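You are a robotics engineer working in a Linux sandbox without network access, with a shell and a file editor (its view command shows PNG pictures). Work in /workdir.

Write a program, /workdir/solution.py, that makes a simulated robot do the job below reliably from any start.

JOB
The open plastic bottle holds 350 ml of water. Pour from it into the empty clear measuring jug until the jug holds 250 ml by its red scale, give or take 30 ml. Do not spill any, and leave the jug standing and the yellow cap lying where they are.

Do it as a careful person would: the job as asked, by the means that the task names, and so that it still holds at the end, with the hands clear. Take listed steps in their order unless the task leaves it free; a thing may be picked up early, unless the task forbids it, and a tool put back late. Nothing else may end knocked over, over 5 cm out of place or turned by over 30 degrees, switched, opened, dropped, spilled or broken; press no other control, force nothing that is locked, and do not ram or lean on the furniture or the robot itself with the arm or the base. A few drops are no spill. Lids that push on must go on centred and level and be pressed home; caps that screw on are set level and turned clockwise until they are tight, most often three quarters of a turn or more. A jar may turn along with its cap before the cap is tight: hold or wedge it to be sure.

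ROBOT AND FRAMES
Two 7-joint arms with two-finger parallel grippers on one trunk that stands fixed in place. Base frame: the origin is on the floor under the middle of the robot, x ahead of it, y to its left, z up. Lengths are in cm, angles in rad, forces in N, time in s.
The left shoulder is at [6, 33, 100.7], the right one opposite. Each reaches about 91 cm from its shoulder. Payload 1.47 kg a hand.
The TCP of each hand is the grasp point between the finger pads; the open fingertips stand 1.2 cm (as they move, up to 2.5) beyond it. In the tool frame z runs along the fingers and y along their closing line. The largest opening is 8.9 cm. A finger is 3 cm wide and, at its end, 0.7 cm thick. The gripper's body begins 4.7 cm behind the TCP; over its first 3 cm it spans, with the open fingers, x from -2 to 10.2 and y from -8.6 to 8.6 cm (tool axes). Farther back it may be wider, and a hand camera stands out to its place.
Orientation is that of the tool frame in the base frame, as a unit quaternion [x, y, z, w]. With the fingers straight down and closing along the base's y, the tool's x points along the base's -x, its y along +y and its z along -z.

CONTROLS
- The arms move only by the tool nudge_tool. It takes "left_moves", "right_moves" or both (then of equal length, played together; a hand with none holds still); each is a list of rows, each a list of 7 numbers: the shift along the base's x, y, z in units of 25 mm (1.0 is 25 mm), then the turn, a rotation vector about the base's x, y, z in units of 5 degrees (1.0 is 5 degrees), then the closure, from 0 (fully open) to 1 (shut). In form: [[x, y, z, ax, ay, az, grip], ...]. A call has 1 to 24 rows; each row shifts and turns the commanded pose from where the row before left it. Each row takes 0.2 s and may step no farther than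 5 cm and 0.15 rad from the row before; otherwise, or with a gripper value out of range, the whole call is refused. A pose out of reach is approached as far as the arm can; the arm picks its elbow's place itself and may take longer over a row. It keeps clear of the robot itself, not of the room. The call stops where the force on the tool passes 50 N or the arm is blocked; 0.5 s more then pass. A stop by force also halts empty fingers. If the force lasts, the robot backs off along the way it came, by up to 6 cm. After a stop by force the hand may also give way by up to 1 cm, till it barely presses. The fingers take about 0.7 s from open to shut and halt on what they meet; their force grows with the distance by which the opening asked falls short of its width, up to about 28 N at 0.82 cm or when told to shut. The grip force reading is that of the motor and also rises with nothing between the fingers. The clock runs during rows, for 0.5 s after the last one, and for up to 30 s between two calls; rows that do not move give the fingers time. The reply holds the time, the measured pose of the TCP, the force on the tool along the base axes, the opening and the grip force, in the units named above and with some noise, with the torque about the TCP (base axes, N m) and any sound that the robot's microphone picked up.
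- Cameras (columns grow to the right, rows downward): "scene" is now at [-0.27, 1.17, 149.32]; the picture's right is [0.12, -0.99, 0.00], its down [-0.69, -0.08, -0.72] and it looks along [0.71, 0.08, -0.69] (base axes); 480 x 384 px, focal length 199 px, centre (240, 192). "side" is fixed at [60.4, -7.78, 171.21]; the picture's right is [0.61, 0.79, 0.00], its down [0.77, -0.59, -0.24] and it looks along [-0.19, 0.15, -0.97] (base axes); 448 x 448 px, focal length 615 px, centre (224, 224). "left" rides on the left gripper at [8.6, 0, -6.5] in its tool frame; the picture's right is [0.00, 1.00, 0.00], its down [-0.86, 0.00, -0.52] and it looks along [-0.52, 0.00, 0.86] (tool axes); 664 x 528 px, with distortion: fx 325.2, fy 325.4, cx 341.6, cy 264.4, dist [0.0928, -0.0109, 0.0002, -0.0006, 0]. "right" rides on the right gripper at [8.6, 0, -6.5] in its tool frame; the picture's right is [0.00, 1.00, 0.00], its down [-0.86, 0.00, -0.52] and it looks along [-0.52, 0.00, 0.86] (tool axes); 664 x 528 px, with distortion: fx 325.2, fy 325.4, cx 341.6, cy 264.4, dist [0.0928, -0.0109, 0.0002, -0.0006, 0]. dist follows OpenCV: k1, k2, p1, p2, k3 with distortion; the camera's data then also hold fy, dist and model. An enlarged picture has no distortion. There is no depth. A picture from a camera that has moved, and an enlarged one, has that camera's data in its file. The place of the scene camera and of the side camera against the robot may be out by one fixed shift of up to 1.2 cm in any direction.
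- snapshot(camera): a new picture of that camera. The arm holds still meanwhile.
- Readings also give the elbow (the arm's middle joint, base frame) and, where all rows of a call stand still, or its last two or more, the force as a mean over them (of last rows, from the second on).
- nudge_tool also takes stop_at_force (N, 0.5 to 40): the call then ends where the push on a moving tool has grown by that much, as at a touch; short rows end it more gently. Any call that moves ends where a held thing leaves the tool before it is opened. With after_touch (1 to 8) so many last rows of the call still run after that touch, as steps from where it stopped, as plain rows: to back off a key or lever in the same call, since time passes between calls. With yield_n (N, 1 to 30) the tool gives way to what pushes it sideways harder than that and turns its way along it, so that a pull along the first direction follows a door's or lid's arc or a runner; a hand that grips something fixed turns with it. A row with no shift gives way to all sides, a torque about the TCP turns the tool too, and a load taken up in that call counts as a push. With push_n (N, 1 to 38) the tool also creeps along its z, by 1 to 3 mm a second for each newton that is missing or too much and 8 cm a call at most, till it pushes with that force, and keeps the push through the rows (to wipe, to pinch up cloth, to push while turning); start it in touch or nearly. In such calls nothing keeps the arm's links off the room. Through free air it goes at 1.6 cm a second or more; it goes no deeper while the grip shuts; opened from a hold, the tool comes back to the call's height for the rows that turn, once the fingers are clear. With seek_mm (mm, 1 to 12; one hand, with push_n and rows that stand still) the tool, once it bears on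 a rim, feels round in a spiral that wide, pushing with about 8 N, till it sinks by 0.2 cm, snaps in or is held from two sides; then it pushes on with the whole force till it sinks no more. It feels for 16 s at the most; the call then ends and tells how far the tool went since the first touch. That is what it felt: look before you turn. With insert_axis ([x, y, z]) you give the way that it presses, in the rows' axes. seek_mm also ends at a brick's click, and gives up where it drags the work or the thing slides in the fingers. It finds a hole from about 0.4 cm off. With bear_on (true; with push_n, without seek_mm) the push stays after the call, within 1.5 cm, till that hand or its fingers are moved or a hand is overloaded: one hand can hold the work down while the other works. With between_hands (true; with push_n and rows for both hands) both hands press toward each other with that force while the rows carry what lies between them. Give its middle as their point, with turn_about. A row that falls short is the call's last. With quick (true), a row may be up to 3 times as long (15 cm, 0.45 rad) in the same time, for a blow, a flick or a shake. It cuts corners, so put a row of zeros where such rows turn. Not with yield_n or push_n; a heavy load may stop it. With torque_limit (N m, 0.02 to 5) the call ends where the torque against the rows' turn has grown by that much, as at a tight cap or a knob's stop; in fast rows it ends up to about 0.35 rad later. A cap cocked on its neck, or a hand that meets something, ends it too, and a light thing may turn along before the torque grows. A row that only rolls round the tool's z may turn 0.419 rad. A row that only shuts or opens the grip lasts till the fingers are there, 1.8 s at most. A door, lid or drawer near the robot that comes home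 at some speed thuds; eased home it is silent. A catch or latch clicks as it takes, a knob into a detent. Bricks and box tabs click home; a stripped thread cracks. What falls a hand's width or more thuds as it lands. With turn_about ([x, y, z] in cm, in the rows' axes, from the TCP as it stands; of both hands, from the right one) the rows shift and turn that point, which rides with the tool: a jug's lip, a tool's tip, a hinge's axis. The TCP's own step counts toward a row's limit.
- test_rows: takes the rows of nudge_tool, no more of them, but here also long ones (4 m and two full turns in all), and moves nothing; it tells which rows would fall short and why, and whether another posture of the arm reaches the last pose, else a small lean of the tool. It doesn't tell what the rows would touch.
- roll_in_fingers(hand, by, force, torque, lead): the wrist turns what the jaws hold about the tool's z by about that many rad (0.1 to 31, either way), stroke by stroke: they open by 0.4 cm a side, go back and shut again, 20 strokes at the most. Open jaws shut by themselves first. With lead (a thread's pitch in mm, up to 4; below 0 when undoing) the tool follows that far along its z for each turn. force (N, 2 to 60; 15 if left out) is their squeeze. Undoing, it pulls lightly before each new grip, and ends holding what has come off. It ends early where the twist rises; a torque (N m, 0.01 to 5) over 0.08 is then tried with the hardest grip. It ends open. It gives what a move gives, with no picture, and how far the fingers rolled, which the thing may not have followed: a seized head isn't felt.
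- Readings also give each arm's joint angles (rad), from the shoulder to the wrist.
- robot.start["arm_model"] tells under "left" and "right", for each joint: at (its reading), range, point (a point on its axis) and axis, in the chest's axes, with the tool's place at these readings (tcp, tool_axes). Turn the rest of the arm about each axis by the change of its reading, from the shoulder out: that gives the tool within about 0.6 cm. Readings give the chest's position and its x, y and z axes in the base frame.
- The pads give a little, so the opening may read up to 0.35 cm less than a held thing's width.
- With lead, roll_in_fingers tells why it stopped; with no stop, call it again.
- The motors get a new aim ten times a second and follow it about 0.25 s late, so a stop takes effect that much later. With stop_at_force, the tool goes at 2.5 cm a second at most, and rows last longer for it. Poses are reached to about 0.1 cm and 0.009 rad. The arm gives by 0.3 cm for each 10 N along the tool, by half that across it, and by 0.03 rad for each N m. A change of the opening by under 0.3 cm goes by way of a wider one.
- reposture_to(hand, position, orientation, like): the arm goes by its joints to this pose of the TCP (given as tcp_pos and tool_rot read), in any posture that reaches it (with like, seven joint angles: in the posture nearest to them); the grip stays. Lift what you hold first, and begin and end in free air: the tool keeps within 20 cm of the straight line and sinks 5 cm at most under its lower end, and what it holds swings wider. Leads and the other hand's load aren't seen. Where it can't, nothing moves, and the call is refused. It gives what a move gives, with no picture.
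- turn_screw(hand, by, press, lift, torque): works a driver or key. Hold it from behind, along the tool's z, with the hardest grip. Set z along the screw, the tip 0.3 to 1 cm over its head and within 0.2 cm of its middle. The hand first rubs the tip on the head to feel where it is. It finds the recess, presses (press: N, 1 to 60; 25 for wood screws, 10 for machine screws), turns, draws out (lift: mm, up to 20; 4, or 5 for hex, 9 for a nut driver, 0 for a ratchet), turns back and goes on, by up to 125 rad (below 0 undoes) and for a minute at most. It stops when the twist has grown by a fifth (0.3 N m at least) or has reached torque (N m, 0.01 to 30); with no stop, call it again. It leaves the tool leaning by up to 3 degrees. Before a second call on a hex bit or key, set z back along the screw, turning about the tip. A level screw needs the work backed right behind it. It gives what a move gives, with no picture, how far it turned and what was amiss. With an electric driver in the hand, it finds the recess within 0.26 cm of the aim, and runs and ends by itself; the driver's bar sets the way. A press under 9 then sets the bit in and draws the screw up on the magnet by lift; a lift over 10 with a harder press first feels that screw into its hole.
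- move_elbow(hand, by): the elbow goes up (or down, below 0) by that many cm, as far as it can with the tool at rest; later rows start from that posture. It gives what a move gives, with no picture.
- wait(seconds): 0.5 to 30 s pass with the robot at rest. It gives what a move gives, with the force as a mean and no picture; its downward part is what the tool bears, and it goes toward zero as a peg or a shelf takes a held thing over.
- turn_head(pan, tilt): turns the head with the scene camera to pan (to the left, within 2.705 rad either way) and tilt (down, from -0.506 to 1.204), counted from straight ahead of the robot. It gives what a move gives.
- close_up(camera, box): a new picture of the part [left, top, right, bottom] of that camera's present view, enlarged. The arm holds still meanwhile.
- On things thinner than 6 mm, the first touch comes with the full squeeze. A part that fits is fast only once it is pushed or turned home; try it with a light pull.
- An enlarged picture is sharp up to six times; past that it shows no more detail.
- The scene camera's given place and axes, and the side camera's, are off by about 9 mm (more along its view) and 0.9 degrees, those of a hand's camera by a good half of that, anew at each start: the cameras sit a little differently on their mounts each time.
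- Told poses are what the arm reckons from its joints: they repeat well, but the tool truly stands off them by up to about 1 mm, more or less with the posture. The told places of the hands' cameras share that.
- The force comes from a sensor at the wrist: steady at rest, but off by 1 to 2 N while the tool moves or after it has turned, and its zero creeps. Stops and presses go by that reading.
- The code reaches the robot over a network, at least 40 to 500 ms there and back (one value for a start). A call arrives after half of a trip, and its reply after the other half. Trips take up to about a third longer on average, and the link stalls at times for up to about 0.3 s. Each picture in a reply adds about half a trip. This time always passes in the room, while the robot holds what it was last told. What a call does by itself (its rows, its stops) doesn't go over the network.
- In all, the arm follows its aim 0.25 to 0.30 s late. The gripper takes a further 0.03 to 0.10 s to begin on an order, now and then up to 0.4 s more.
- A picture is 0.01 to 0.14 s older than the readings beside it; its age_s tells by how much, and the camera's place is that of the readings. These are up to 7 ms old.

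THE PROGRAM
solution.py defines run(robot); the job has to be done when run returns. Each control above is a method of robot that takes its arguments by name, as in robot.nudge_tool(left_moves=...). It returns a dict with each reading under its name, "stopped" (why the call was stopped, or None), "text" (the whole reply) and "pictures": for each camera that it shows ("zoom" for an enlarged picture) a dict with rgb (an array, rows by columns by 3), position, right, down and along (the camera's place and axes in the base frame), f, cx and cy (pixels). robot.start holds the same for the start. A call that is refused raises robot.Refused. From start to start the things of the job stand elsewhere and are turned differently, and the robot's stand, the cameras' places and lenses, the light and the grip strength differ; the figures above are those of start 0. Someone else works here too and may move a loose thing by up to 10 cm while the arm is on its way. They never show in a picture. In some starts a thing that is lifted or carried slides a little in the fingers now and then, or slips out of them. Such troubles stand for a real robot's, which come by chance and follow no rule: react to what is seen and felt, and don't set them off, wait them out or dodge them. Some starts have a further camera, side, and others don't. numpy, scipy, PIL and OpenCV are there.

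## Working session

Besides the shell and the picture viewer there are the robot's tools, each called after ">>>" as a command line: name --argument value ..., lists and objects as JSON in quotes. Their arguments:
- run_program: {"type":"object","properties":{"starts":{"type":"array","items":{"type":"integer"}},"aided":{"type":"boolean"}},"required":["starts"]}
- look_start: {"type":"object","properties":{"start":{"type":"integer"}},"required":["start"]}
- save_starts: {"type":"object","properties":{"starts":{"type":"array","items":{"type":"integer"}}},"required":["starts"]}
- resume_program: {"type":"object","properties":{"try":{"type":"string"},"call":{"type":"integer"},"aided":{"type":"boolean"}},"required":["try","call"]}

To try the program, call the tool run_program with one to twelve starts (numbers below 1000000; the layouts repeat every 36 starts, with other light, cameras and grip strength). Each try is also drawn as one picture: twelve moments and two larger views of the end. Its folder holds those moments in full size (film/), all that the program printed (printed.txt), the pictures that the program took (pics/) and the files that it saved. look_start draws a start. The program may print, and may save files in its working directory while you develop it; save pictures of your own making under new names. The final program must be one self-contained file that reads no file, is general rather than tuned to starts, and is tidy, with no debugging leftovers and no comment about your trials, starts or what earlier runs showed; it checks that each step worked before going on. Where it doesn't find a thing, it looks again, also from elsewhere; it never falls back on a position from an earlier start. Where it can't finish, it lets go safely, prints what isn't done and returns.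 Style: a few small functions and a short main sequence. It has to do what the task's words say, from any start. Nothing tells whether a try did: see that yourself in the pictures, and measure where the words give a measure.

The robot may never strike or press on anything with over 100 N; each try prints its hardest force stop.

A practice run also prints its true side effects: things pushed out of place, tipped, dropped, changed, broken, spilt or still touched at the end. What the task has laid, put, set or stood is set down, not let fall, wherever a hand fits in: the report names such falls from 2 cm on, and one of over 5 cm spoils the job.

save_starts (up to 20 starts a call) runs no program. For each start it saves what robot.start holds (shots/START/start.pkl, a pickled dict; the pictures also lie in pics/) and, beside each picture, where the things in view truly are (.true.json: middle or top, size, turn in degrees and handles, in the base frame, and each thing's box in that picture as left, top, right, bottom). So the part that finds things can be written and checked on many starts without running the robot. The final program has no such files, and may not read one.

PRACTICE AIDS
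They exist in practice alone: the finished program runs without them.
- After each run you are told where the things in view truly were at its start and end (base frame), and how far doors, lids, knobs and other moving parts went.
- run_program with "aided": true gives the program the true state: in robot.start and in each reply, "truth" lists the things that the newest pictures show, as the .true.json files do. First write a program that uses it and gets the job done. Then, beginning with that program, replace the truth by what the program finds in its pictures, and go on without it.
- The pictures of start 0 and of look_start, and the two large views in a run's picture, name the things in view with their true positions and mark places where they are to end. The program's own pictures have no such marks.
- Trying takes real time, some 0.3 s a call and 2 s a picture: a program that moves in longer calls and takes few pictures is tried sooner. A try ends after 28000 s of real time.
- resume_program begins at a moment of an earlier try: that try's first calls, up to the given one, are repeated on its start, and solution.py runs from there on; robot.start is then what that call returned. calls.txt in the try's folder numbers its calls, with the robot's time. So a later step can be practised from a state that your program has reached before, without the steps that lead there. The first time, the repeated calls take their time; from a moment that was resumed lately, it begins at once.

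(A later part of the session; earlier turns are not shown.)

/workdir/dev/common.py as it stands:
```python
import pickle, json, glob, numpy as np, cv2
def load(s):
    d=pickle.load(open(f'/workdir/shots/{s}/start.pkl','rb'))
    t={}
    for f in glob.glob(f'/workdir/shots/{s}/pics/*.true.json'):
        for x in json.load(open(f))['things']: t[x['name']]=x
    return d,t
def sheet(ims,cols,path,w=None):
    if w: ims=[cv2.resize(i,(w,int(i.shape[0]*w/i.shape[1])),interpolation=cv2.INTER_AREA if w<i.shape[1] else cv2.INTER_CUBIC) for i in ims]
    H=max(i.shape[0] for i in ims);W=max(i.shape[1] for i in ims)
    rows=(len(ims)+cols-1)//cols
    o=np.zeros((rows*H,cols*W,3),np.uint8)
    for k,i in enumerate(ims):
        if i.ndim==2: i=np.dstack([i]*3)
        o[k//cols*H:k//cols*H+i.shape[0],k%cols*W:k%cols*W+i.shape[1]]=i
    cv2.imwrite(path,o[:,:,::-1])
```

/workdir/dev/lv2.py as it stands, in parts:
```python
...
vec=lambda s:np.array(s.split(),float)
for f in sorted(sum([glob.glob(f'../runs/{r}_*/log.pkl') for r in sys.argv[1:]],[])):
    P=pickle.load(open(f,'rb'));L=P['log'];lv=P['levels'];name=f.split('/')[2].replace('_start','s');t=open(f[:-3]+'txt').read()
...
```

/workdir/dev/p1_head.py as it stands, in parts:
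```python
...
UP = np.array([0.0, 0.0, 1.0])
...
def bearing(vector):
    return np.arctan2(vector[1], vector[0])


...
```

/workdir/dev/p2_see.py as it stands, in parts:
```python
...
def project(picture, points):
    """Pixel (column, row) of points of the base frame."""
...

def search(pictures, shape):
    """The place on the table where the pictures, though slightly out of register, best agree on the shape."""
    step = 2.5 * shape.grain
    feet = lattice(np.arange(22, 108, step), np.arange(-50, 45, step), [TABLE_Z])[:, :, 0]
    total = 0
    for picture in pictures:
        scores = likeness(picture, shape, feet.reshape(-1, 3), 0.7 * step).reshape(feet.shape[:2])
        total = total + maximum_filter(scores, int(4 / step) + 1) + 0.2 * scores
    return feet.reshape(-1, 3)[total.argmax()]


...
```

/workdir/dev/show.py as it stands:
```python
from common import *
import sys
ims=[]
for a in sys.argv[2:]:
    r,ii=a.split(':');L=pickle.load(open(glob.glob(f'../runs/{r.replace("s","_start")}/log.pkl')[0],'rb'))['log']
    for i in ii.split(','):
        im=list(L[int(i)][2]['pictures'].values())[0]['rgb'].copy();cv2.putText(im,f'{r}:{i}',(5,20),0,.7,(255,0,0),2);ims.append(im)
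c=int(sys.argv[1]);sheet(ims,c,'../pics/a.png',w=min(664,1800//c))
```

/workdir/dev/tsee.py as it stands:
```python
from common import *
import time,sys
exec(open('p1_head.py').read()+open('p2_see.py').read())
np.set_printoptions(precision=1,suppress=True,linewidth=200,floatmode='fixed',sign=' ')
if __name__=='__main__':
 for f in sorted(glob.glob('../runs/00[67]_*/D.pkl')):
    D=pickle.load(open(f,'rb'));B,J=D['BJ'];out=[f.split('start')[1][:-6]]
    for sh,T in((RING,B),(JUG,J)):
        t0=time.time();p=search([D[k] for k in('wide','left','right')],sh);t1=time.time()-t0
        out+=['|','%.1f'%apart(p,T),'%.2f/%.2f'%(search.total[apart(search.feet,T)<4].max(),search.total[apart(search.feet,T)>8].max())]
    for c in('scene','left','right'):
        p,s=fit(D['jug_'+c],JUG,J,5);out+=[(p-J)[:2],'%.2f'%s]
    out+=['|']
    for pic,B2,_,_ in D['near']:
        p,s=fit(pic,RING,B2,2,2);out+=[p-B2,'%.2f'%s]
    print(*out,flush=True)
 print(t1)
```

```bash
cd /workdir/dev; python gap.py 021; cat > y1.py <<'E'
from tsee import *
for f in sorted(glob.glob('../runs/019_*/log.pkl')+glob.glob('../runs/01[34]_*/log.pkl')):
    L=pickle.load(open(f,'rb'))['log'];now={};out=[];last=None
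    for n,(name,k,o) in enumerate(L):
        now.update(o)
        for t in o.get('truth') or []:
            if t['name']=='water bottle' and t.get('tilt',0)<15 and 'yaw' in t:
                h=[h for h in('left','right') if now[h+'_grip_width']<8]
                y=t['yaw'];hy=None
                if h: hy=np.degrees(bearing(Rotation.from_quat(now[h[0]+'_tool_rot']).as_matrix()[:,2]))
                key=(bool(h),y-(hy or 0))
                if last is None or key[0]!=last[0] or abs((key[1]-last[1]+180)%360-180)>2: out.append(f"{n}:{y:.0f}"+(f"(rel {key[1]:.0f},w{now[h[0]+'_grip_width']})" if h else ''));last=key
    print(f[8:-8],*out)
E
python y1.py; grep watch ../runs/021_start425/log.txt | cut -c1-230 | tail -9
```

```text
021_start394 34 (3.8, 83, 'left', 'hand', 6.0, 62) 
021_start395 35 (3.5, 83, 'left', 'hand', 5.96, 63) 
021_start396 0 (3.5, 48, 'right', 'hand', 5.88, 62) 
021_start397 1 (3.9, 60, 'right', 'hand', 6.0, 62) 
021_start398 2 (3.9, 78, 'left', 'hand', 6.0, 62) 
021_start400 4 (2.5, 106, 'right', 'hand', 5.92, 65) 
021_start401 5 (3.8, 95, 'left', 'hand', 5.92, 62) 
021_start402 6 (3.5, 51, 'right', 'hand', 6.07, 62) 
021_start403 7 (3.6, 60, 'right', 'hand', 6.12, 62) 
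021_start404 8 (3.4, 58, 'right', 'hand', 5.89, 63) 
021_start425 29 (2.8, 62, 'right', 'hand', 6.05, 74) 
021_start427 31 (2.4, 73, 'left', 'hand', 5.87, 62) 
013_start29 0:85 23:85(rel 52,w6.0) 36:72(rel 55,w6.0) 134:74(rel 52,w6.0) 148:85
013_start35 0:-51 23:-53(rel -11,w5.96) 35:-34(rel -14,w5.92) 50:14(rel -17,w5.92) 112:17(rel -15,w5.88) 136:-57
013_start65 0:85 23:83(rel 50,w5.95) 149:82
013_start72 0:-2 23:-2(rel -42,w5.92) 32:-19(rel -39,w5.92) 95:-24(rel -43,w5.92) 108:-3
013_start73 0:-24 23:-24(rel -14,w5.92) 30:-25 40:-24(rel -14,w5.92) 59:27(rel -18,w5.88) 136:31(rel -15,w5.88) 159:-25
013_start74 0:-59 23:-60(rel -39,w6.05) 160:-59
013_start75 0:100 23:101(rel 85,w6.04) 24:98(rel 82,w6.04) 30:98 40:99(rel 84,w6.04) 51:106(rel 86,w6.04) 122:97(rel 78,w5.96) 136:91(rel 76,w5.92) 137:91
013_start76 0:68 23:68(rel 54,w6.04) 120:68
013_start77 0:25 23:24(rel 74,w5.95) 52:70(rel 72,w5.95) 127:73(rel 74,w5.95) 160:24
013_start79 0:22 23:22(rel 30,w6.04) 30:22 40:22(rel 31,w6.08) 48:40(rel 35,w6.04) 57:57(rel 37,w6.04) 133:57(rel 42,w5.95) 149:33
013_start80 0:77 23:78(rel 44,w5.88) 120:79
013_start81 0:-152 23:-152(rel -150,w6.12) 30:-153 40:-154(rel -152,w6.12) 55:-134(rel -149,w6.12) 118:-137(rel -152,w6.12) 125:-149(rel -157,w6.08) 137:-159
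014_start112 0:68 40:69(rel 26,w6.09) 147:68
014_start114 0:-113 40:-114(rel -124,w6.09) 53:-126(rel -127,w6.04) 128:-133(rel -133,w5.97) 145:-123
014_start116 0:77 39:77(rel 43,w5.91) 55:55(rel 45,w5.91) 122:52(rel 42,w5.91) 142:77
014_start120 0:39 23:38(rel 19,w5.97) 129:37
014_start121 0:5 24:5(rel 53,w6.04) 56:94(rel 50,w6.01) 59:89(rel 46,w6.01) 233:-3
014_start122 0:143 24:143(rel 169,w6.0) 84:142 109:141(rel 167,w5.96) 131:-180(rel -196,w5.96) 206:-177(rel -193,w5.96) 238:140
014_start123 0:50 23:47(rel 108,w5.96) 71:47 95:47(rel 19,w5.96) 256:47
014_start124 0:-60 30:-59(rel -15,w5.88) 114:-59 138:-58(rel -14,w5.88) 160:-20(rel -17,w5.88) 239:-17(rel -15,w5.88) 265:-59
014_start126 0:115 37:116(rel 35,w6.03) 44:104(rel 43,w5.92) 62:60(rel 47,w5.92) 133:56(rel 44,w5.92) 162:126
014_start128 0:-104 23:-105(rel -101,w5.97) 138:-105
019_start364 0:68 26:67(rel 53,w6.05) 27:62(rel 48,w5.92) 32:61 43:61(rel 47,w5.92) 134:61(rel 45,w5.88) 154:59
019_start372 0:39 26:39(rel 21,w6.01) 42:34(rel 23,w6.01) 109:31(rel 20,w6.01) 129:39
 89  78.1 watch tilt 89.8 g 369 R [ 0.03 -0.02  0.01] 0.57 J [76.08 14.   75.  ] 0.48 ml 166 [ 2.   -0.07  1.38  1.05  2.49]
 93  81.5 watch tilt 90.5 g 338 R [-0.03  0.02 -0.01] 0.58 J [76.23 14.   75.  ] 0.49 ml 185 [ 2.   -0.16  1.43  0.97  2.73]
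 97  85.3 watch tilt 92.1 g 293 R [0.   0.02 0.04] 0.59 J [76.14 14.06 75.  ] 0.49 ml 220 [ 3.   -0.04  1.39  0.96  3.18]
101  88.9 watch tilt 92.0 g 279 R [-0.   -0.02 -0.04] 0.58 J [76.11 14.06 75.  ] 0.47 ml 224 [ 2.   -0.01  1.42  1.02  3.24]
105  92.5 watch tilt 92.4 g 257 R [-0.02  0.02  0.01] 0.58 J [76.26 14.03 75.  ] 0.48 ml 227 [ 2.   -0.13  1.38  0.97  3.27]
109  96.1 watch tilt 92.4 g 261 R [0. 0. 0.] 0.59 J [76.2 14.  75. ] 0.51 ml 238 [ 2.   -0.07  1.4   1.11  3.42]
113 100.1 watch tilt 92.8 g 272 R [ 0.02 -0.02 -0.01] 0.59 J [76.02 14.03 75.  ] 0.53 ml 238 [ 2.   -0.01  1.37  1.51  3.42]
117 104.0 watch tilt 93.4 g 261 R [-0.02  0.02  0.01] 0.58 J [76.14 14.12 75.  ] 0.48 ml 250 [ 2.   -0.13  1.37  1.52  3.57]
120 109.2 watch tilt 62.3 g 243 R [ 0.03 -0.01  0.02] 0.62 J [76.08 13.94 75.  ] 0.54 ml 262 [ 2.   -0.01  1.4   1.43  3.72]
```

>>> run_program --starts '[3609,3610,3611,3612,3613,3614,3615,3616,3617,3618,3619,3620]'

```text
start 3609: the program ran to its end; ended at 230 s after 176 calls; force stops 0; side effects: none; picture: runs/022_start3609/film.png
truly, at the start (base frame, cm): water bottle middle [63.6, -20.8, 85.6], turned -152.0 degrees; measuring jug middle [71.2, 27.5, 82.2], turned 42.0 degrees; lid middle [52.3, -16.9, 75.6], turned -135.0 degrees
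truly, at the end (base frame, cm): water bottle middle [63.3, -20.7, 85.6], turned -153.0 degrees; measuring jug middle [71.2, 27.5, 82.2], turned 42.0 degrees
 15   9.1 plan_job right cost 1.14 yaw 0.21 [ 64.37 -20.61] [70.49 27.27]
Trouble: the bottle has slid 4.7 cm in the fingers.
Done: the jug was last seen to hold 245 ml of the 250 ml asked for.
levels 192 213 217 224 231 245 245 q4 0.92 FINAL 248 250 248

start 3610: the program ran to its end; ended at 278 s after 211 calls; force stops 0; side effects: none; picture: runs/022_start3610/film.png
truly, at the start (base frame, cm): water bottle middle [64.5, 6.8, 85.6], turned 102.0 degrees; measuring jug middle [80.0, -18.7, 82.2], turned 37.0 degrees
truly, at the end (base frame, cm): water bottle middle [64.4, 6.8, 85.6], turned 109.0 degrees; measuring jug middle [80.0, -18.7, 82.2], turned 37.0 degrees
 15   8.8 plan_job right cost 0.85 yaw 0.58 [65.23  5.96] [ 79.53 -20.7 ]
Trouble: the bottle has slid 2.9 cm in the fingers.
Done: the jug was last seen to hold 245 ml of the 250 ml asked for.
levels 180 199 222 224 234 245 245 q4 1.86 FINAL 248 248 243

start 3611: the program ran to its end; ended at 199 s after 166 calls; force stops 0; side effects: none; picture: runs/022_start3611/film.png
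truly, at the start (base frame, cm): water bottle middle [89.0, -8.7, 85.6], turned 165.0 degrees; measuring jug middle [84.4, 11.9, 82.2], turned -82.0 degrees
truly, at the end (base frame, cm): water bottle middle [89.1, -8.8, 85.6], turned 151.0 degrees; measuring jug middle [84.4, 11.9, 82.2], turned -82.0 degrees
 15   8.3 plan_job right cost 5.08 yaw 0.27 [90.49 -9.75] [85.51 12.75]
Trouble: the bottle has slid 3.1 cm in the fingers.
Trouble: the bottle has slid 3.2 cm in the fingers.
Done: the jug was last seen to hold 252 ml of the 250 ml asked for.
levels 155 206 227 231 234 252 252 q4 0.72 FINAL 252 257 252

start 3612: the program ran to its end; ended at 226 s after 197 calls; force stops 0; side effects: none; picture: runs/022_start3612/film.png
truly, at the start (base frame, cm): water bottle middle [63.2, -12.9, 85.6], turned 39.0 degrees; measuring jug middle [80.6, 7.9, 82.2], turned 142.0 degrees
truly, at the end (base frame, cm): water bottle middle [63.1, -13.3, 85.6], turned 36.0 degrees; measuring jug middle [80.6, 7.9, 82.2], turned 142.0 degrees
 15   8.6 plan_job left cost 0.30 yaw -0.68 [ 63.73 -13.4 ] [82.53  6.59]
Done: the jug was last seen to hold 255 ml of the 250 ml asked for.
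levels 213 224 222 227 231 243 255 q4 1.41 FINAL 255 262 262

start 3613: the program ran to its end; ended at 234 s after 222 calls; force stops 0; side effects: none; picture: runs/022_start3613/film.png
truly, at the start (base frame, cm): water bottle middle [50.3, -16.8, 85.6], turned 5.0 degrees; measuring jug middle [75.6, 22.1, 82.2], turned -26.0 degrees
truly, at the end (base frame, cm): water bottle middle [50.5, -17.2, 85.6], turned -3.0 degrees; measuring jug middle [75.6, 22.1, 82.2], turned -26.0 degrees
 15   8.2 plan_job left cost 1.20 yaw -0.84 [ 51.11 -16.83] [75.12 23.96]
Trouble: the bottle has slid 4.0 cm in the fingers.
Done: the jug was last seen to hold 243 ml of the 250 ml asked for.
levels 208 215 231 241 243 -1 243 q4 1.91 FINAL 245 241 250

start 3614: the program ran to its end; ended at 261 s after 186 calls; force stops 0; side effects: none; picture: runs/022_start3614/film.png
truly, at the start (base frame, cm): water bottle middle [63.3, 4.9, 85.6], turned 143.0 degrees; measuring jug middle [89.6, 13.3, 82.2], turned -90.0 degrees
truly, at the end (base frame, cm): water bottle middle [63.0, 5.4, 85.6], turned 139.0 degrees; measuring jug middle [89.6, 13.3, 82.2], turned -90.0 degrees
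 15   9.1 plan_job left cost 0.33 yaw -0.46 [63.14  4.51] [89.21 14.26]
Done: the jug was last seen to hold 245 ml of the 250 ml asked for.
levels 203 220 222 229 238 243 245 q4 1.05 FINAL 245 248 245

start 3615: the program ran to its end; ended at 203 s after 192 calls; force stops 0; side effects: none; picture: runs/022_start3615/film.png
truly, at the start (base frame, cm): water bottle middle [48.4, 6.4, 85.6], turned 50.0 degrees; measuring jug middle [82.5, -9.3, 82.2], turned -7.0 degrees
truly, at the end (base frame, cm): water bottle middle [48.4, 6.5, 85.6], turned 50.0 degrees; measuring jug middle [82.5, -9.3, 82.2], turned -7.0 degrees
 15   8.6 plan_job right cost 0.42 yaw 0.51 [48.34  7.17] [81.18 -8.57]
Done: the jug was last seen to hold 255 ml of the 250 ml asked for.
levels 185 208 217 234 234 243 255 q4 1.50 FINAL 257 250 250

start 3616: the program ran to its end; ended at 155 s after 170 calls; force stops 0; side effects: none; picture: runs/022_start3616/film.png
truly, at the start (base frame, cm): water bottle middle [50.4, -9.8, 85.6], turned -60.0 degrees; measuring jug middle [83.5, -11.8, 82.2], turned 15.0 degrees
truly, at the end (base frame, cm): water bottle middle [50.5, -9.7, 85.6], turned -59.0 degrees; measuring jug middle [83.5, -11.8, 82.2], turned 15.0 degrees
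 15   7.8 plan_job right cost 0.66 yaw -0.03 [ 50.71 -10.14] [ 82.53 -12.75]
Done: the jug was last seen to hold 245 ml of the 250 ml asked for.
levels 136 173 192 217 234 243 245 q4 1.48 FINAL 245 245 248

start 3617: the program ran to its end; ended at 197 s after 193 calls; force stops 0; side effects: none; picture: runs/022_start3617/film.png
truly, at the start (base frame, cm): water bottle middle [58.3, -0.5, 85.6], turned 140.0 degrees; measuring jug middle [85.4, 6.5, 82.2], turned 81.0 degrees
truly, at the end (base frame, cm): water bottle middle [58.3, -0.9, 85.6], turned 132.0 degrees; measuring jug middle [85.4, 6.5, 82.2], turned 81.0 degrees
 15   8.1 plan_job left cost 0.30 yaw -0.56 [58.16  0.23] [84.63  5.67]
Trouble: the bottle has slid 2.9 cm in the fingers.
Done: the jug was last seen to hold 245 ml of the 250 ml asked for.
levels 134 173 208 213 236 250 245 q4 1.18 FINAL 248 241 248

start 3618: the program ran to its end; ended at 315 s after 213 calls; force stops 0; side effects: none; picture: runs/022_start3618/film.png
truly, at the start (base frame, cm): water bottle middle [42.6, -4.7, 85.6], turned 115.0 degrees; measuring jug middle [74.0, 7.1, 82.2], turned 92.0 degrees
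truly, at the end (base frame, cm): water bottle middle [42.7, -5.1, 85.6], turned 118.0 degrees; measuring jug middle [74.0, 7.1, 82.2], turned 92.0 degrees
 15  10.1 plan_job left cost 0.58 yaw -0.30 [43.03 -4.78] [74.61  5.74]
Trouble: the bottle has slid 4.5 cm in the fingers.
Done: the jug was last seen to hold 250 ml of the 250 ml asked for.
levels 217 217 217 231 238 250 250 q4 1.78 FINAL 252 243 248

start 3619: the program ran to its end; ended at 231 s after 192 calls; force stops 0; side effects: none; picture: runs/022_start3619/film.png
truly, at the start (base frame, cm): water bottle middle [71.3, -4.0, 85.6], turned 167.0 degrees; measuring jug middle [85.2, 5.1, 82.2], turned 110.0 degrees
truly, at the end (base frame, cm): water bottle middle [71.5, -3.8, 85.6], turned 169.0 degrees; measuring jug middle [85.2, 5.1, 82.2], turned 110.0 degrees
 15   9.0 plan_job left cost 0.44 yaw -0.26 [71.52 -3.86] [85.94  3.86]
Done: the jug was last seen to hold 252 ml of the 250 ml asked for.
levels 199 215 229 238 236 248 252 q4 1.08 FINAL 255 245 245

start 3620: the program ran to its end; ended at 185 s after 170 calls; force stops 0; side effects: none; picture: runs/022_start3620/film.png
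truly, at the start (base frame, cm): water bottle middle [51.7, -10.7, 85.6], turned -104.0 degrees; measuring jug middle [62.9, -0.9, 82.2], turned 125.0 degrees
truly, at the end (base frame, cm): water bottle middle [51.6, -10.6, 85.6], turned -102.0 degrees; measuring jug middle [62.9, -0.9, 82.2], turned 125.0 degrees
 15   7.6 plan_job right cost 1.54 yaw 0.70 [ 52.48 -10.79] [64.52 -2.23]
Done: the jug was last seen to hold 255 ml of the 250 ml asked for.
levels 224 227 231 238 238 248 255 q4 2.10 FINAL 257 248 -1
```

>>> run_program --starts '[72021,72022,72023,72024,72025,72026,72027,72028,72029,72030,72032,72033]'

```text
start 72021: the program ran to its end; ended at 162 s after 150 calls; force stops 0; side effects: none; picture: runs/023_start72021/film.png
truly, at the start (base frame, cm): water bottle middle [69.9, -34.7, 85.6], turned 103.0 degrees; measuring jug middle [88.2, -3.6, 82.2], turned 58.0 degrees
truly, at the end (base frame, cm): water bottle middle [70.0, -34.5, 85.6], turned 104.0 degrees; measuring jug middle [88.2, -3.6, 82.2], turned 58.0 degrees
 15  13.3 plan_job right cost 0.43 yaw -0.03 [ 71.03 -34.81] [88.18 -4.51]
Done: the jug was last seen to hold 243 ml of the 250 ml asked for.
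levels 173 208 215 231 238 243 243 q4 0.99 FINAL 248 248 245

start 72022: the program ran to its end; ended at 204 s after 197 calls; force stops 0; side effects: none; picture: runs/023_start72022/film.png
truly, at the start (base frame, cm): water bottle middle [50.3, -15.8, 85.6], turned -66.0 degrees; measuring jug middle [80.3, 2.7, 82.2], turned 51.0 degrees
truly, at the end (base frame, cm): water bottle middle [50.6, -15.7, 85.6], turned -64.0 degrees; measuring jug middle [80.3, 2.7, 82.2], turned 51.0 degrees
 15   8.2 plan_job left cost 0.30 yaw -0.84 [ 49.76 -15.74] [79.74  0.88]
Done: the jug was last seen to hold 245 ml of the 250 ml asked for.
levels 189 201 222 231 238 245 245 q4 1.46 FINAL 245 241 241

start 72023: the program ran to its end; ended at 247 s after 192 calls; force stops 0; side effects: none; picture: runs/023_start72023/film.png
truly, at the start (base frame, cm): water bottle middle [58.2, 10.5, 85.6], turned -125.0 degrees; measuring jug middle [87.2, -1.6, 82.2], turned 72.0 degrees
truly, at the end (base frame, cm): water bottle middle [58.3, 10.6, 85.6], turned -125.0 degrees; measuring jug middle [87.2, -1.6, 82.2], turned 72.0 degrees
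 15   9.1 plan_job right cost 0.70 yaw 0.69 [59.03 10.93] [88.35 -2.86]
Done: the jug was last seen to hold 252 ml of the 250 ml asked for.
levels 220 231 231 236 236 243 252 q4 1.18 FINAL 257 250 257

start 72024: the program ran to its end; ended at 188 s after 189 calls; force stops 0; side effects: none; picture: runs/023_start72024/film.png
truly, at the start (base frame, cm): water bottle middle [38.3, -4.9, 85.6], turned 90.0 degrees; measuring jug middle [84.0, 5.7, 82.2], turned -74.0 degrees
truly, at the end (base frame, cm): water bottle middle [38.6, -5.0, 85.6], turned 89.0 degrees; measuring jug middle [84.0, 5.7, 82.2], turned -74.0 degrees
 15   8.2 plan_job left cost 0.43 yaw -1.35 [38.78 -4.26] [84.7   8.14]
Done: the jug was last seen to hold 250 ml of the 250 ml asked for.
levels 180 196 215 224 234 245 250 q4 1.28 FINAL 255 252 260

start 72025: the program ran to its end; ended at 197 s after 185 calls; force stops 0; side effects: none; picture: runs/023_start72025/film.png
truly, at the start (base frame, cm): water bottle middle [54.9, -8.5, 85.6], turned -61.0 degrees; measuring jug middle [76.1, -4.7, 82.2], turned -104.0 degrees
truly, at the end (base frame, cm): water bottle middle [54.9, -8.5, 85.6], turned -60.0 degrees; measuring jug middle [76.1, -4.7, 82.2], turned -104.0 degrees
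 15   8.6 plan_job left cost 0.30 yaw -0.70 [55.29 -8.76] [76.89 -3.64]
Done: the jug was last seen to hold 248 ml of the 250 ml asked for.
levels 194 222 234 238 241 248 248 q4 1.46 FINAL 248 255 245

start 72026: the program ran to its end; ended at 270 s after 208 calls; force stops 0; side effects: none; picture: runs/023_start72026/film.png
truly, at the start (base frame, cm): water bottle middle [50.8, -10.0, 85.6], turned 24.0 degrees; measuring jug middle [91.9, 15.1, 82.2], turned 20.0 degrees
truly, at the end (base frame, cm): water bottle middle [50.7, -10.2, 85.6], turned 31.0 degrees; measuring jug middle [91.9, 15.1, 82.2], turned 20.0 degrees
 15   9.2 plan_job left cost 0.60 yaw -0.76 [ 51.34 -10.11] [90.73 14.75]
Done: the jug was last seen to hold 255 ml of the 250 ml asked for.
levels 201 213 229 236 241 250 255 q4 1.00 FINAL 255 255 255

start 72027: the program ran to its end; ended at 199 s after 197 calls; force stops 0; side effects: none; picture: runs/023_start72027/film.png
truly, at the start (base frame, cm): water bottle middle [55.2, -20.6, 85.6], turned 19.0 degrees; measuring jug middle [77.9, 3.1, 82.2], turned -144.0 degrees
truly, at the end (base frame, cm): water bottle middle [55.0, -20.3, 85.6], turned 28.0 degrees; measuring jug middle [77.9, 3.1, 82.2], turned -144.0 degrees
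 15   9.5 plan_job left cost 0.30 yaw -0.82 [ 56.09 -21.1 ] [80.88  2.96]
Done: the jug was last seen to hold 250 ml of the 250 ml asked for.
levels 208 217 229 236 241 248 250 q4 1.45 FINAL 250 250 248

start 72028: the program ran to its end; ended at 231 s after 192 calls; force stops 0; side effects: none; picture: runs/023_start72028/film.png
truly, at the start (base frame, cm): water bottle middle [64.4, -2.5, 85.6], turned 45.0 degrees; measuring jug middle [90.3, 12.9, 82.2], turned 49.0 degrees
truly, at the end (base frame, cm): water bottle middle [64.8, -2.6, 85.6], turned 45.0 degrees; measuring jug middle [90.3, 12.9, 82.2], turned 49.0 degrees
 15   9.0 plan_job left cost 0.70 yaw -0.54 [65.07 -2.22] [90.19 12.34]
Done: the jug was last seen to hold 255 ml of the 250 ml asked for.
levels 224 227 231 231 238 243 255 q4 0.96 FINAL 255 257 255

start 72029: the program ran to its end; ended at 144 s after 154 calls; force stops 0; side effects: none; picture: runs/023_start72029/film.png
truly, at the start (base frame, cm): water bottle middle [58.1, 0.6, 85.6], turned 85.0 degrees; measuring jug middle [75.3, 12.3, 82.2], turned -103.0 degrees
truly, at the end (base frame, cm): water bottle middle [58.3, 0.5, 85.6], turned 83.0 degrees; measuring jug middle [75.3, 12.3, 82.2], turned -103.0 degrees
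 15   7.2 plan_job right cost 0.00 yaw 0.58 [58.08  0.94] [75.62 14.09]
Done: the jug was last seen to hold 265 ml of the 250 ml asked for.
levels 192 224 215 236 241 248 265 q4 1.15 FINAL 272 260 265

start 72030: the program ran to its end; ended at 259 s after 252 calls; force stops 0; side effects: none; picture: runs/023_start72030/film.png
truly, at the start (base frame, cm): water bottle middle [35.5, -14.8, 85.6], turned -143.0 degrees; measuring jug middle [88.6, 3.1, 82.2], turned -85.0 degrees
truly, at the end (base frame, cm): water bottle middle [35.6, -15.3, 85.6], turned -149.0 degrees; measuring jug middle [88.6, 3.1, 82.2], turned -85.0 degrees
 28  18.4 plan_job left cost 0.56 yaw -1.29 [ 34.58 -15.14] [88.01  4.92]
Trouble: the bottle has slid 2.4 cm in the fingers.
Trouble: the bottle has slid 2.7 cm in the fingers.
Done: the jug was last seen to hold 243 ml of the 250 ml asked for.
levels 173 208 210 227 238 243 243 q4 1.14 FINAL 245 243 255

start 72032: the program ran to its end; ended at 304 s after 213 calls; force stops 0; side effects: none; picture: runs/023_start72032/film.png
truly, at the start (base frame, cm): water bottle middle [63.6, -22.1, 85.6], turned 138.0 degrees; measuring jug middle [81.9, 15.4, 82.2], turned -52.0 degrees
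truly, at the end (base frame, cm): water bottle middle [63.6, -22.1, 85.6], turned 151.0 degrees; measuring jug middle [81.9, 15.4, 82.2], turned -52.0 degrees
 15   9.7 plan_job left cost 0.30 yaw -0.77 [ 63.16 -22.34] [80.71 16.36]
Done: the jug was last seen to hold 255 ml of the 250 ml asked for.
levels 215 231 229 231 236 243 255 q4 1.61 FINAL 255 257 262

start 72033: the program ran to its end; ended at 153 s after 144 calls; force stops 0; side effects: none; picture: runs/023_start72033/film.png
truly, at the start (base frame, cm): water bottle middle [71.5, -27.5, 85.6], turned -59.0 degrees; measuring jug middle [86.0, -3.9, 82.2], turned -133.0 degrees
truly, at the end (base frame, cm): water bottle middle [71.6, -27.4, 85.6], turned -64.0 degrees; measuring jug middle [86.0, -3.9, 82.2], turned -133.0 degrees
 15   8.1 plan_job right cost 0.40 yaw 0.09 [ 71.69 -26.78] [87.13 -2.08]
Done: the jug was last seen to hold 243 ml of the 250 ml asked for.
levels 180 203 217 241 236 243 243 q4 1.11 FINAL 245 250 252
```

```bash
cd /workdir/dev; python gap.py 022 023 | awk '{print $1,$3,$NF}' | tr '\n' ';'; echo; grep watch ../runs/023_start72029/log.txt | cut -c1-230 | tail -11; grep watch ../runs/016_start245/log.txt | cut -c1-230 | tail -5; head -16 ../runs/023_start72030/log.txt; python show.py 3 023s72029:$(grep watch ../runs/023_start72029/log.txt | tail -3 | awk '{printf "%s,",$1}')-3,-2,-1
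```

```text
022_start3609 (3.1, 63);022_start3610 (2.0, 65);022_start3611 (3.7, 63);022_start3612 (3.3, 64);022_start3613 (3.1, 62);022_start3614 (3.9, 62);022_start3615 (3.7, 62);022_start3616 (3.7, 62);022_start3617 (3.6, 62);022_start3618 (2.5, 79);022_start3619 (2.8, 72);022_start3620 (3.7, 62);023_start72021 (3.0, 62);023_start72022 (2.4, 62);023_start72023 (2.5, 62);023_start72024 (2.8, 62);023_start72025 (3.6, 64);023_start72026 (4.2, 62);023_start72027 (3.2, 64);023_start72028 (3.7, 62);023_start72029 (3.1, 72);023_start72030 (3.9, 63);023_start72032 (3.5, 62);023_start72033 (3.3, 69);
 77  66.9 watch tilt 84.1 g 240 R [-0.02 -0.   -0.02] 0.60 J [75.56 13.81 75.  ] 0.53 ml 0 [2.   0.17 1.38 0.25 5.49]
 81  70.8 watch tilt 86.1 g 192 R [0.02 0.   0.02] 0.61 J [75.56 13.69 75.  ] 0.52 ml 106 [ 1.   -0.4   1.41  0.95  1.71]
 85  74.6 watch tilt 87.5 g 170 R [-0.02 -0.   -0.02] 0.62 J [75.35 13.96 75.  ] 0.47 ml 120 [ 3.   -0.22  1.37  1.14  1.89]
 89  78.2 watch tilt 90.0 g 103 R [ 0.02 -0.    0.02] 0.63 J [75.51 13.74 75.  ] 0.49 ml 171 [ 2.   -0.43  1.38  1.22  2.55]
 93  81.8 watch tilt 90.6 g 95 R [-0.03  0.04  0.03] 0.63 J [75.69 13.8  75.  ] 0.51 ml 192 [ 2.   -0.49  1.45  1.18  2.82]
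 97  85.2 watch tilt 91.7 g 61 R [ 0.02 -0.02 -0.01] 0.63 J [75.51 13.77 75.  ] 0.49 ml 224 [ 1.   -0.46  1.39  1.07  3.24]
101  88.6 watch tilt 91.7 g 39 R [0. 0. 0.] 0.64 J [75.6  13.83 75.  ] 0.48 ml 215 [ 2.   -0.4   1.43  1.07  3.12]
105  92.2 watch tilt 92.0 g 39 R [-0.   -0.02 -0.04] 0.62 J [75.35 13.83 75.  ] 0.50 ml 236 [ 2.   -0.22  1.45  1.22  3.39]
109  95.8 watch tilt 92.5 g 21 R [-0.02  0.02  0.01] 0.62 J [75.29 13.8  75.  ] 0.49 ml 241 [ 2.   -0.07  1.4   1.04  3.45]
113  99.3 watch tilt 93.3 g 21 R [ 0.02 -0.    0.02] 0.63 J [75.36 13.77 75.  ] 0.50 ml 248 [ 2.   -0.16  1.38  1.13  3.54]
116 104.3 watch tilt 61.7 g 22 R [ 0.03 -0.08 -0.03] 0.67 J [75.54 13.83 75.  ] 0.54 ml 265 [ 2.   -0.55  1.46  1.57  3.75]
111 127.5 watch tilt 91.8 g 296 R [0. 0. 0.] 0.67 J [75.9 14.1 75. ] 0.46 ml 236 [3.   0.02 1.31 1.5  3.39]
115 132.1 watch tilt 91.8 g 302 R [-0.04  0.02 -0.01] 0.67 J [75.96 13.8  75.  ] 0.48 ml 241 [ 0.   -0.1   1.26  1.51  3.45]
119 136.7 watch tilt 92.7 g 301 R [ 0.02 -0.02 -0.01] 0.66 J [75.69 14.04 75.  ] 0.46 ml 241 [2.   0.14 1.27 1.56 3.45]
123 141.5 watch tilt 92.5 g 316 R [-0.02  0.02  0.01] 0.66 J [76.06 13.89 75.  ] 0.47 ml 245 [ 1.   -0.19  1.26  1.53  3.51]
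126 147.2 watch tilt 62.2 g 315 R [-0.02 -0.05 -0.04] 0.70 J [75.97 13.95 75.  ] 0.57 ml 250 [ 1.   -0.01  1.33  1.59  3.57]
  0   0.0 fit FING space 1.2 [ 0.61 -0.21 -1.37] 0.78 
  1   2.0 fit FING space 1.2 [-0.02  0.2   0.12] 0.77 
 10   7.9 fit RING table 5 [ 33.5  -14.91  75.  ] 0.69 
 11   7.9 fit RING table 5 [ 28.08 -20.42  75.  ] 0.00 MISS
 12   7.9 fit RING table 5 [ 34.84 -15.03  75.  ] 0.29 MISS
 13   7.9 fit JUG table 5 [85.2   5.19 75.  ] 0.57 
 14   7.9 fit JUG table 5 [88.64  4.6  75.  ] 0.60 
 15   7.9 fit JUG table 5 [89.07  5.52 75.  ] 0.59 
 23  18.4 fit RING table 5 [ 33.65 -15.31  75.  ] 0.71 
 24  18.4 fit RING table 5 [ 38.43 -10.55  75.  ] 0.01 MISS
 25  18.4 fit RING table 5 [ 34.94 -15.08  75.  ] 0.45 
 26  18.4 fit JUG table 5 [87.08  5.28 75.  ] 0.53 
 27  18.4 fit JUG table 5 [88.46  4.6  75.  ] 0.59 
 28  18.4 fit JUG table 5 [88.03  5.06 75.  ] 0.60 
 28  18.4 plan_job left cost 0.56 yaw -1.29 [ 34.58 -15.14] [88.01  4.92]
 30  31.3 fit JUG table 12 [88.16  4.95 75.  ] 0.51 
```

View /workdir/pics/a.png

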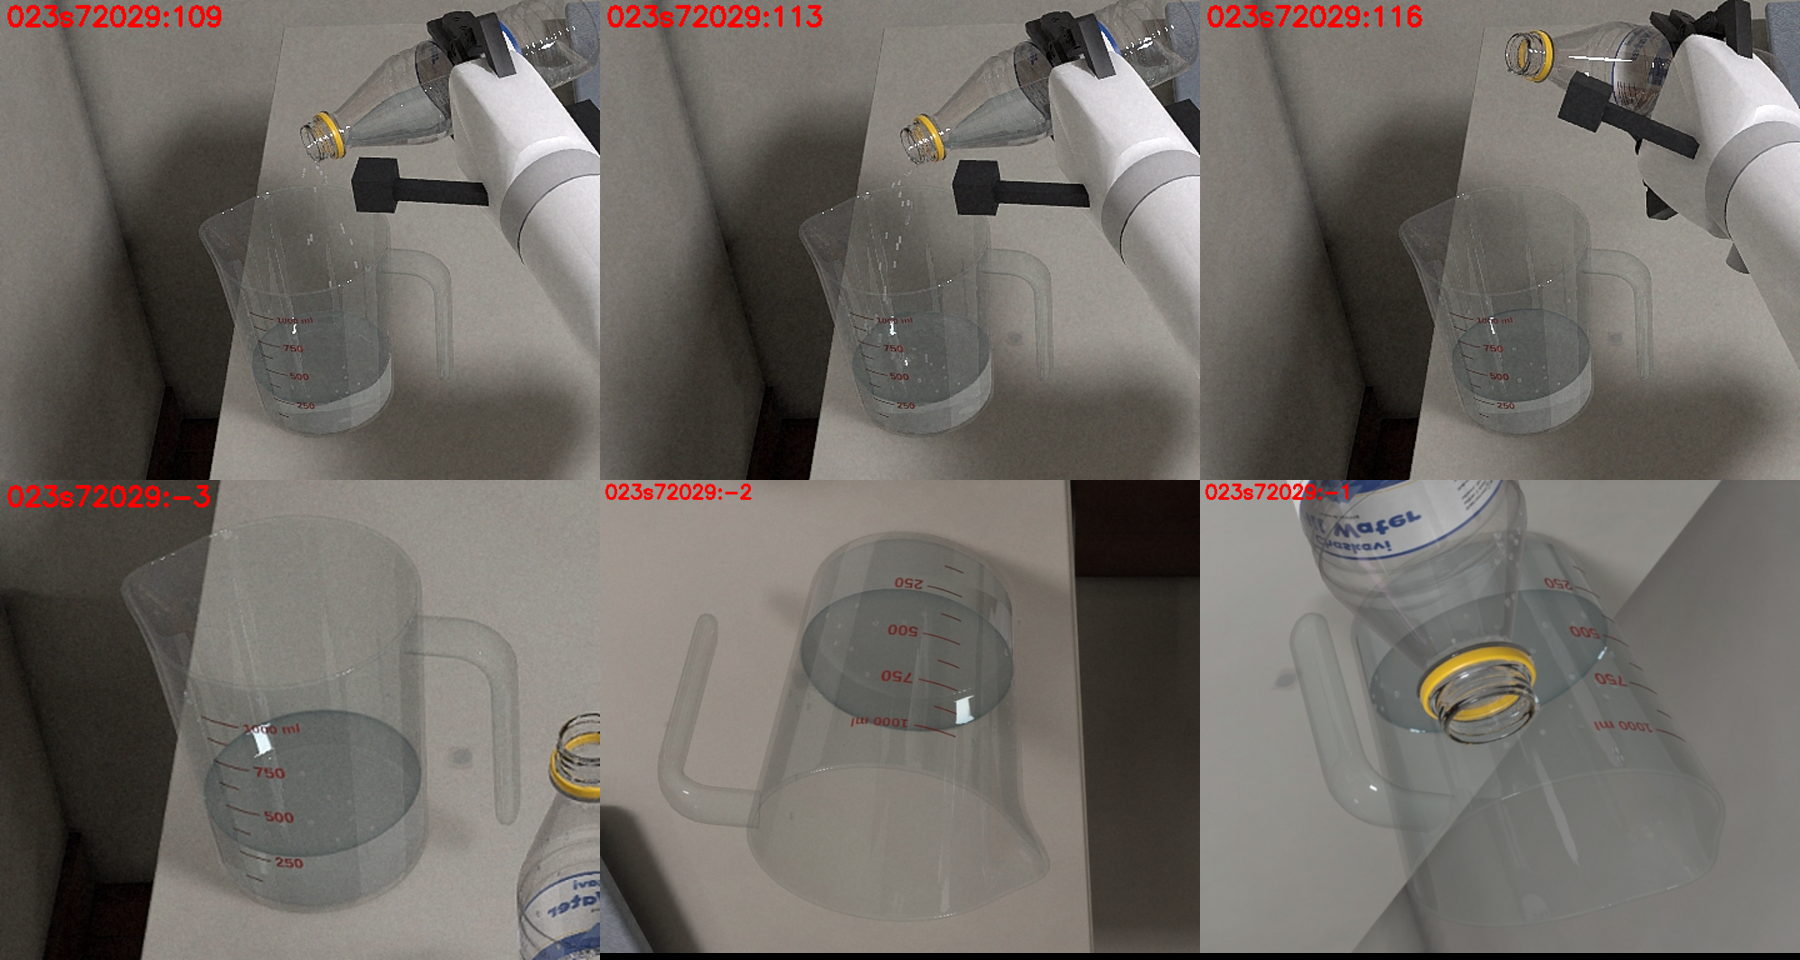

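```bash
cd /workdir/dev; cat > d1.py <<'E'
from tsee import *
ims=[]
for f in sorted(sum([glob.glob(f'../runs/{r}_*/log.pkl') for r in sys.argv[2:]],[])):
    P=pickle.load(open(f,'rb'));L=P['log'];n,meta,J=P['levels'][-3];pic={**meta,'rgb':L[n][2]['pictures']['zoom']['rgb']}
    im=pic['rgb'];h=im.shape[0];im=im[int(.38*h):].astype(float);lo,hi=np.percentile(im,[3,99]);im=(np.clip((im-lo)/(hi-lo)*.8+.15,0,1)*255).astype(np.uint8)
    im=cv2.resize(im,(300,150),interpolation=cv2.INTER_AREA);cv2.putText(im,f[8:-8],(5,12),0,.45,(255,0,0),1);ims.append(im)
sheet(ims,6,sys.argv[1])
E
python d1.py ../pics/a.png 019 020 021 022 023; cat > d2.py <<'E'
from tsee import *
ims=[]
for r in sys.argv[1:]:
    P=pickle.load(open(f'../runs/{r.replace("s","_start")}/log.pkl','rb'));L=P['log']
    lv=[l for l in P['levels'][:-4] if L[l[0]][1]['camera']=='scene']
    for n,meta,J in lv[4:6]+lv[-8:]:
        pic={**meta,'rgb':L[n][2]['pictures']['zoom']['rgb']};c=project(pic,J+11*UP).astype(int)
        im=cv2.getRectSubPix(pic['rgb'],(150,290),tuple(map(float,c))).astype(float);m=np.median(im);im=np.clip((im-m)*2.5+110,0,255).astype(np.uint8)
        im=cv2.resize(im,(190,367),interpolation=cv2.INTER_CUBIC);cv2.putText(im,f'{r}:{n}',(5,12),0,.45,(255,0,0),1);ims.append(im)
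sheet(ims,10,'../pics/b.png')
E
python d2.py 023s72029 021s425 023s72028
```

```text
(no output)
```

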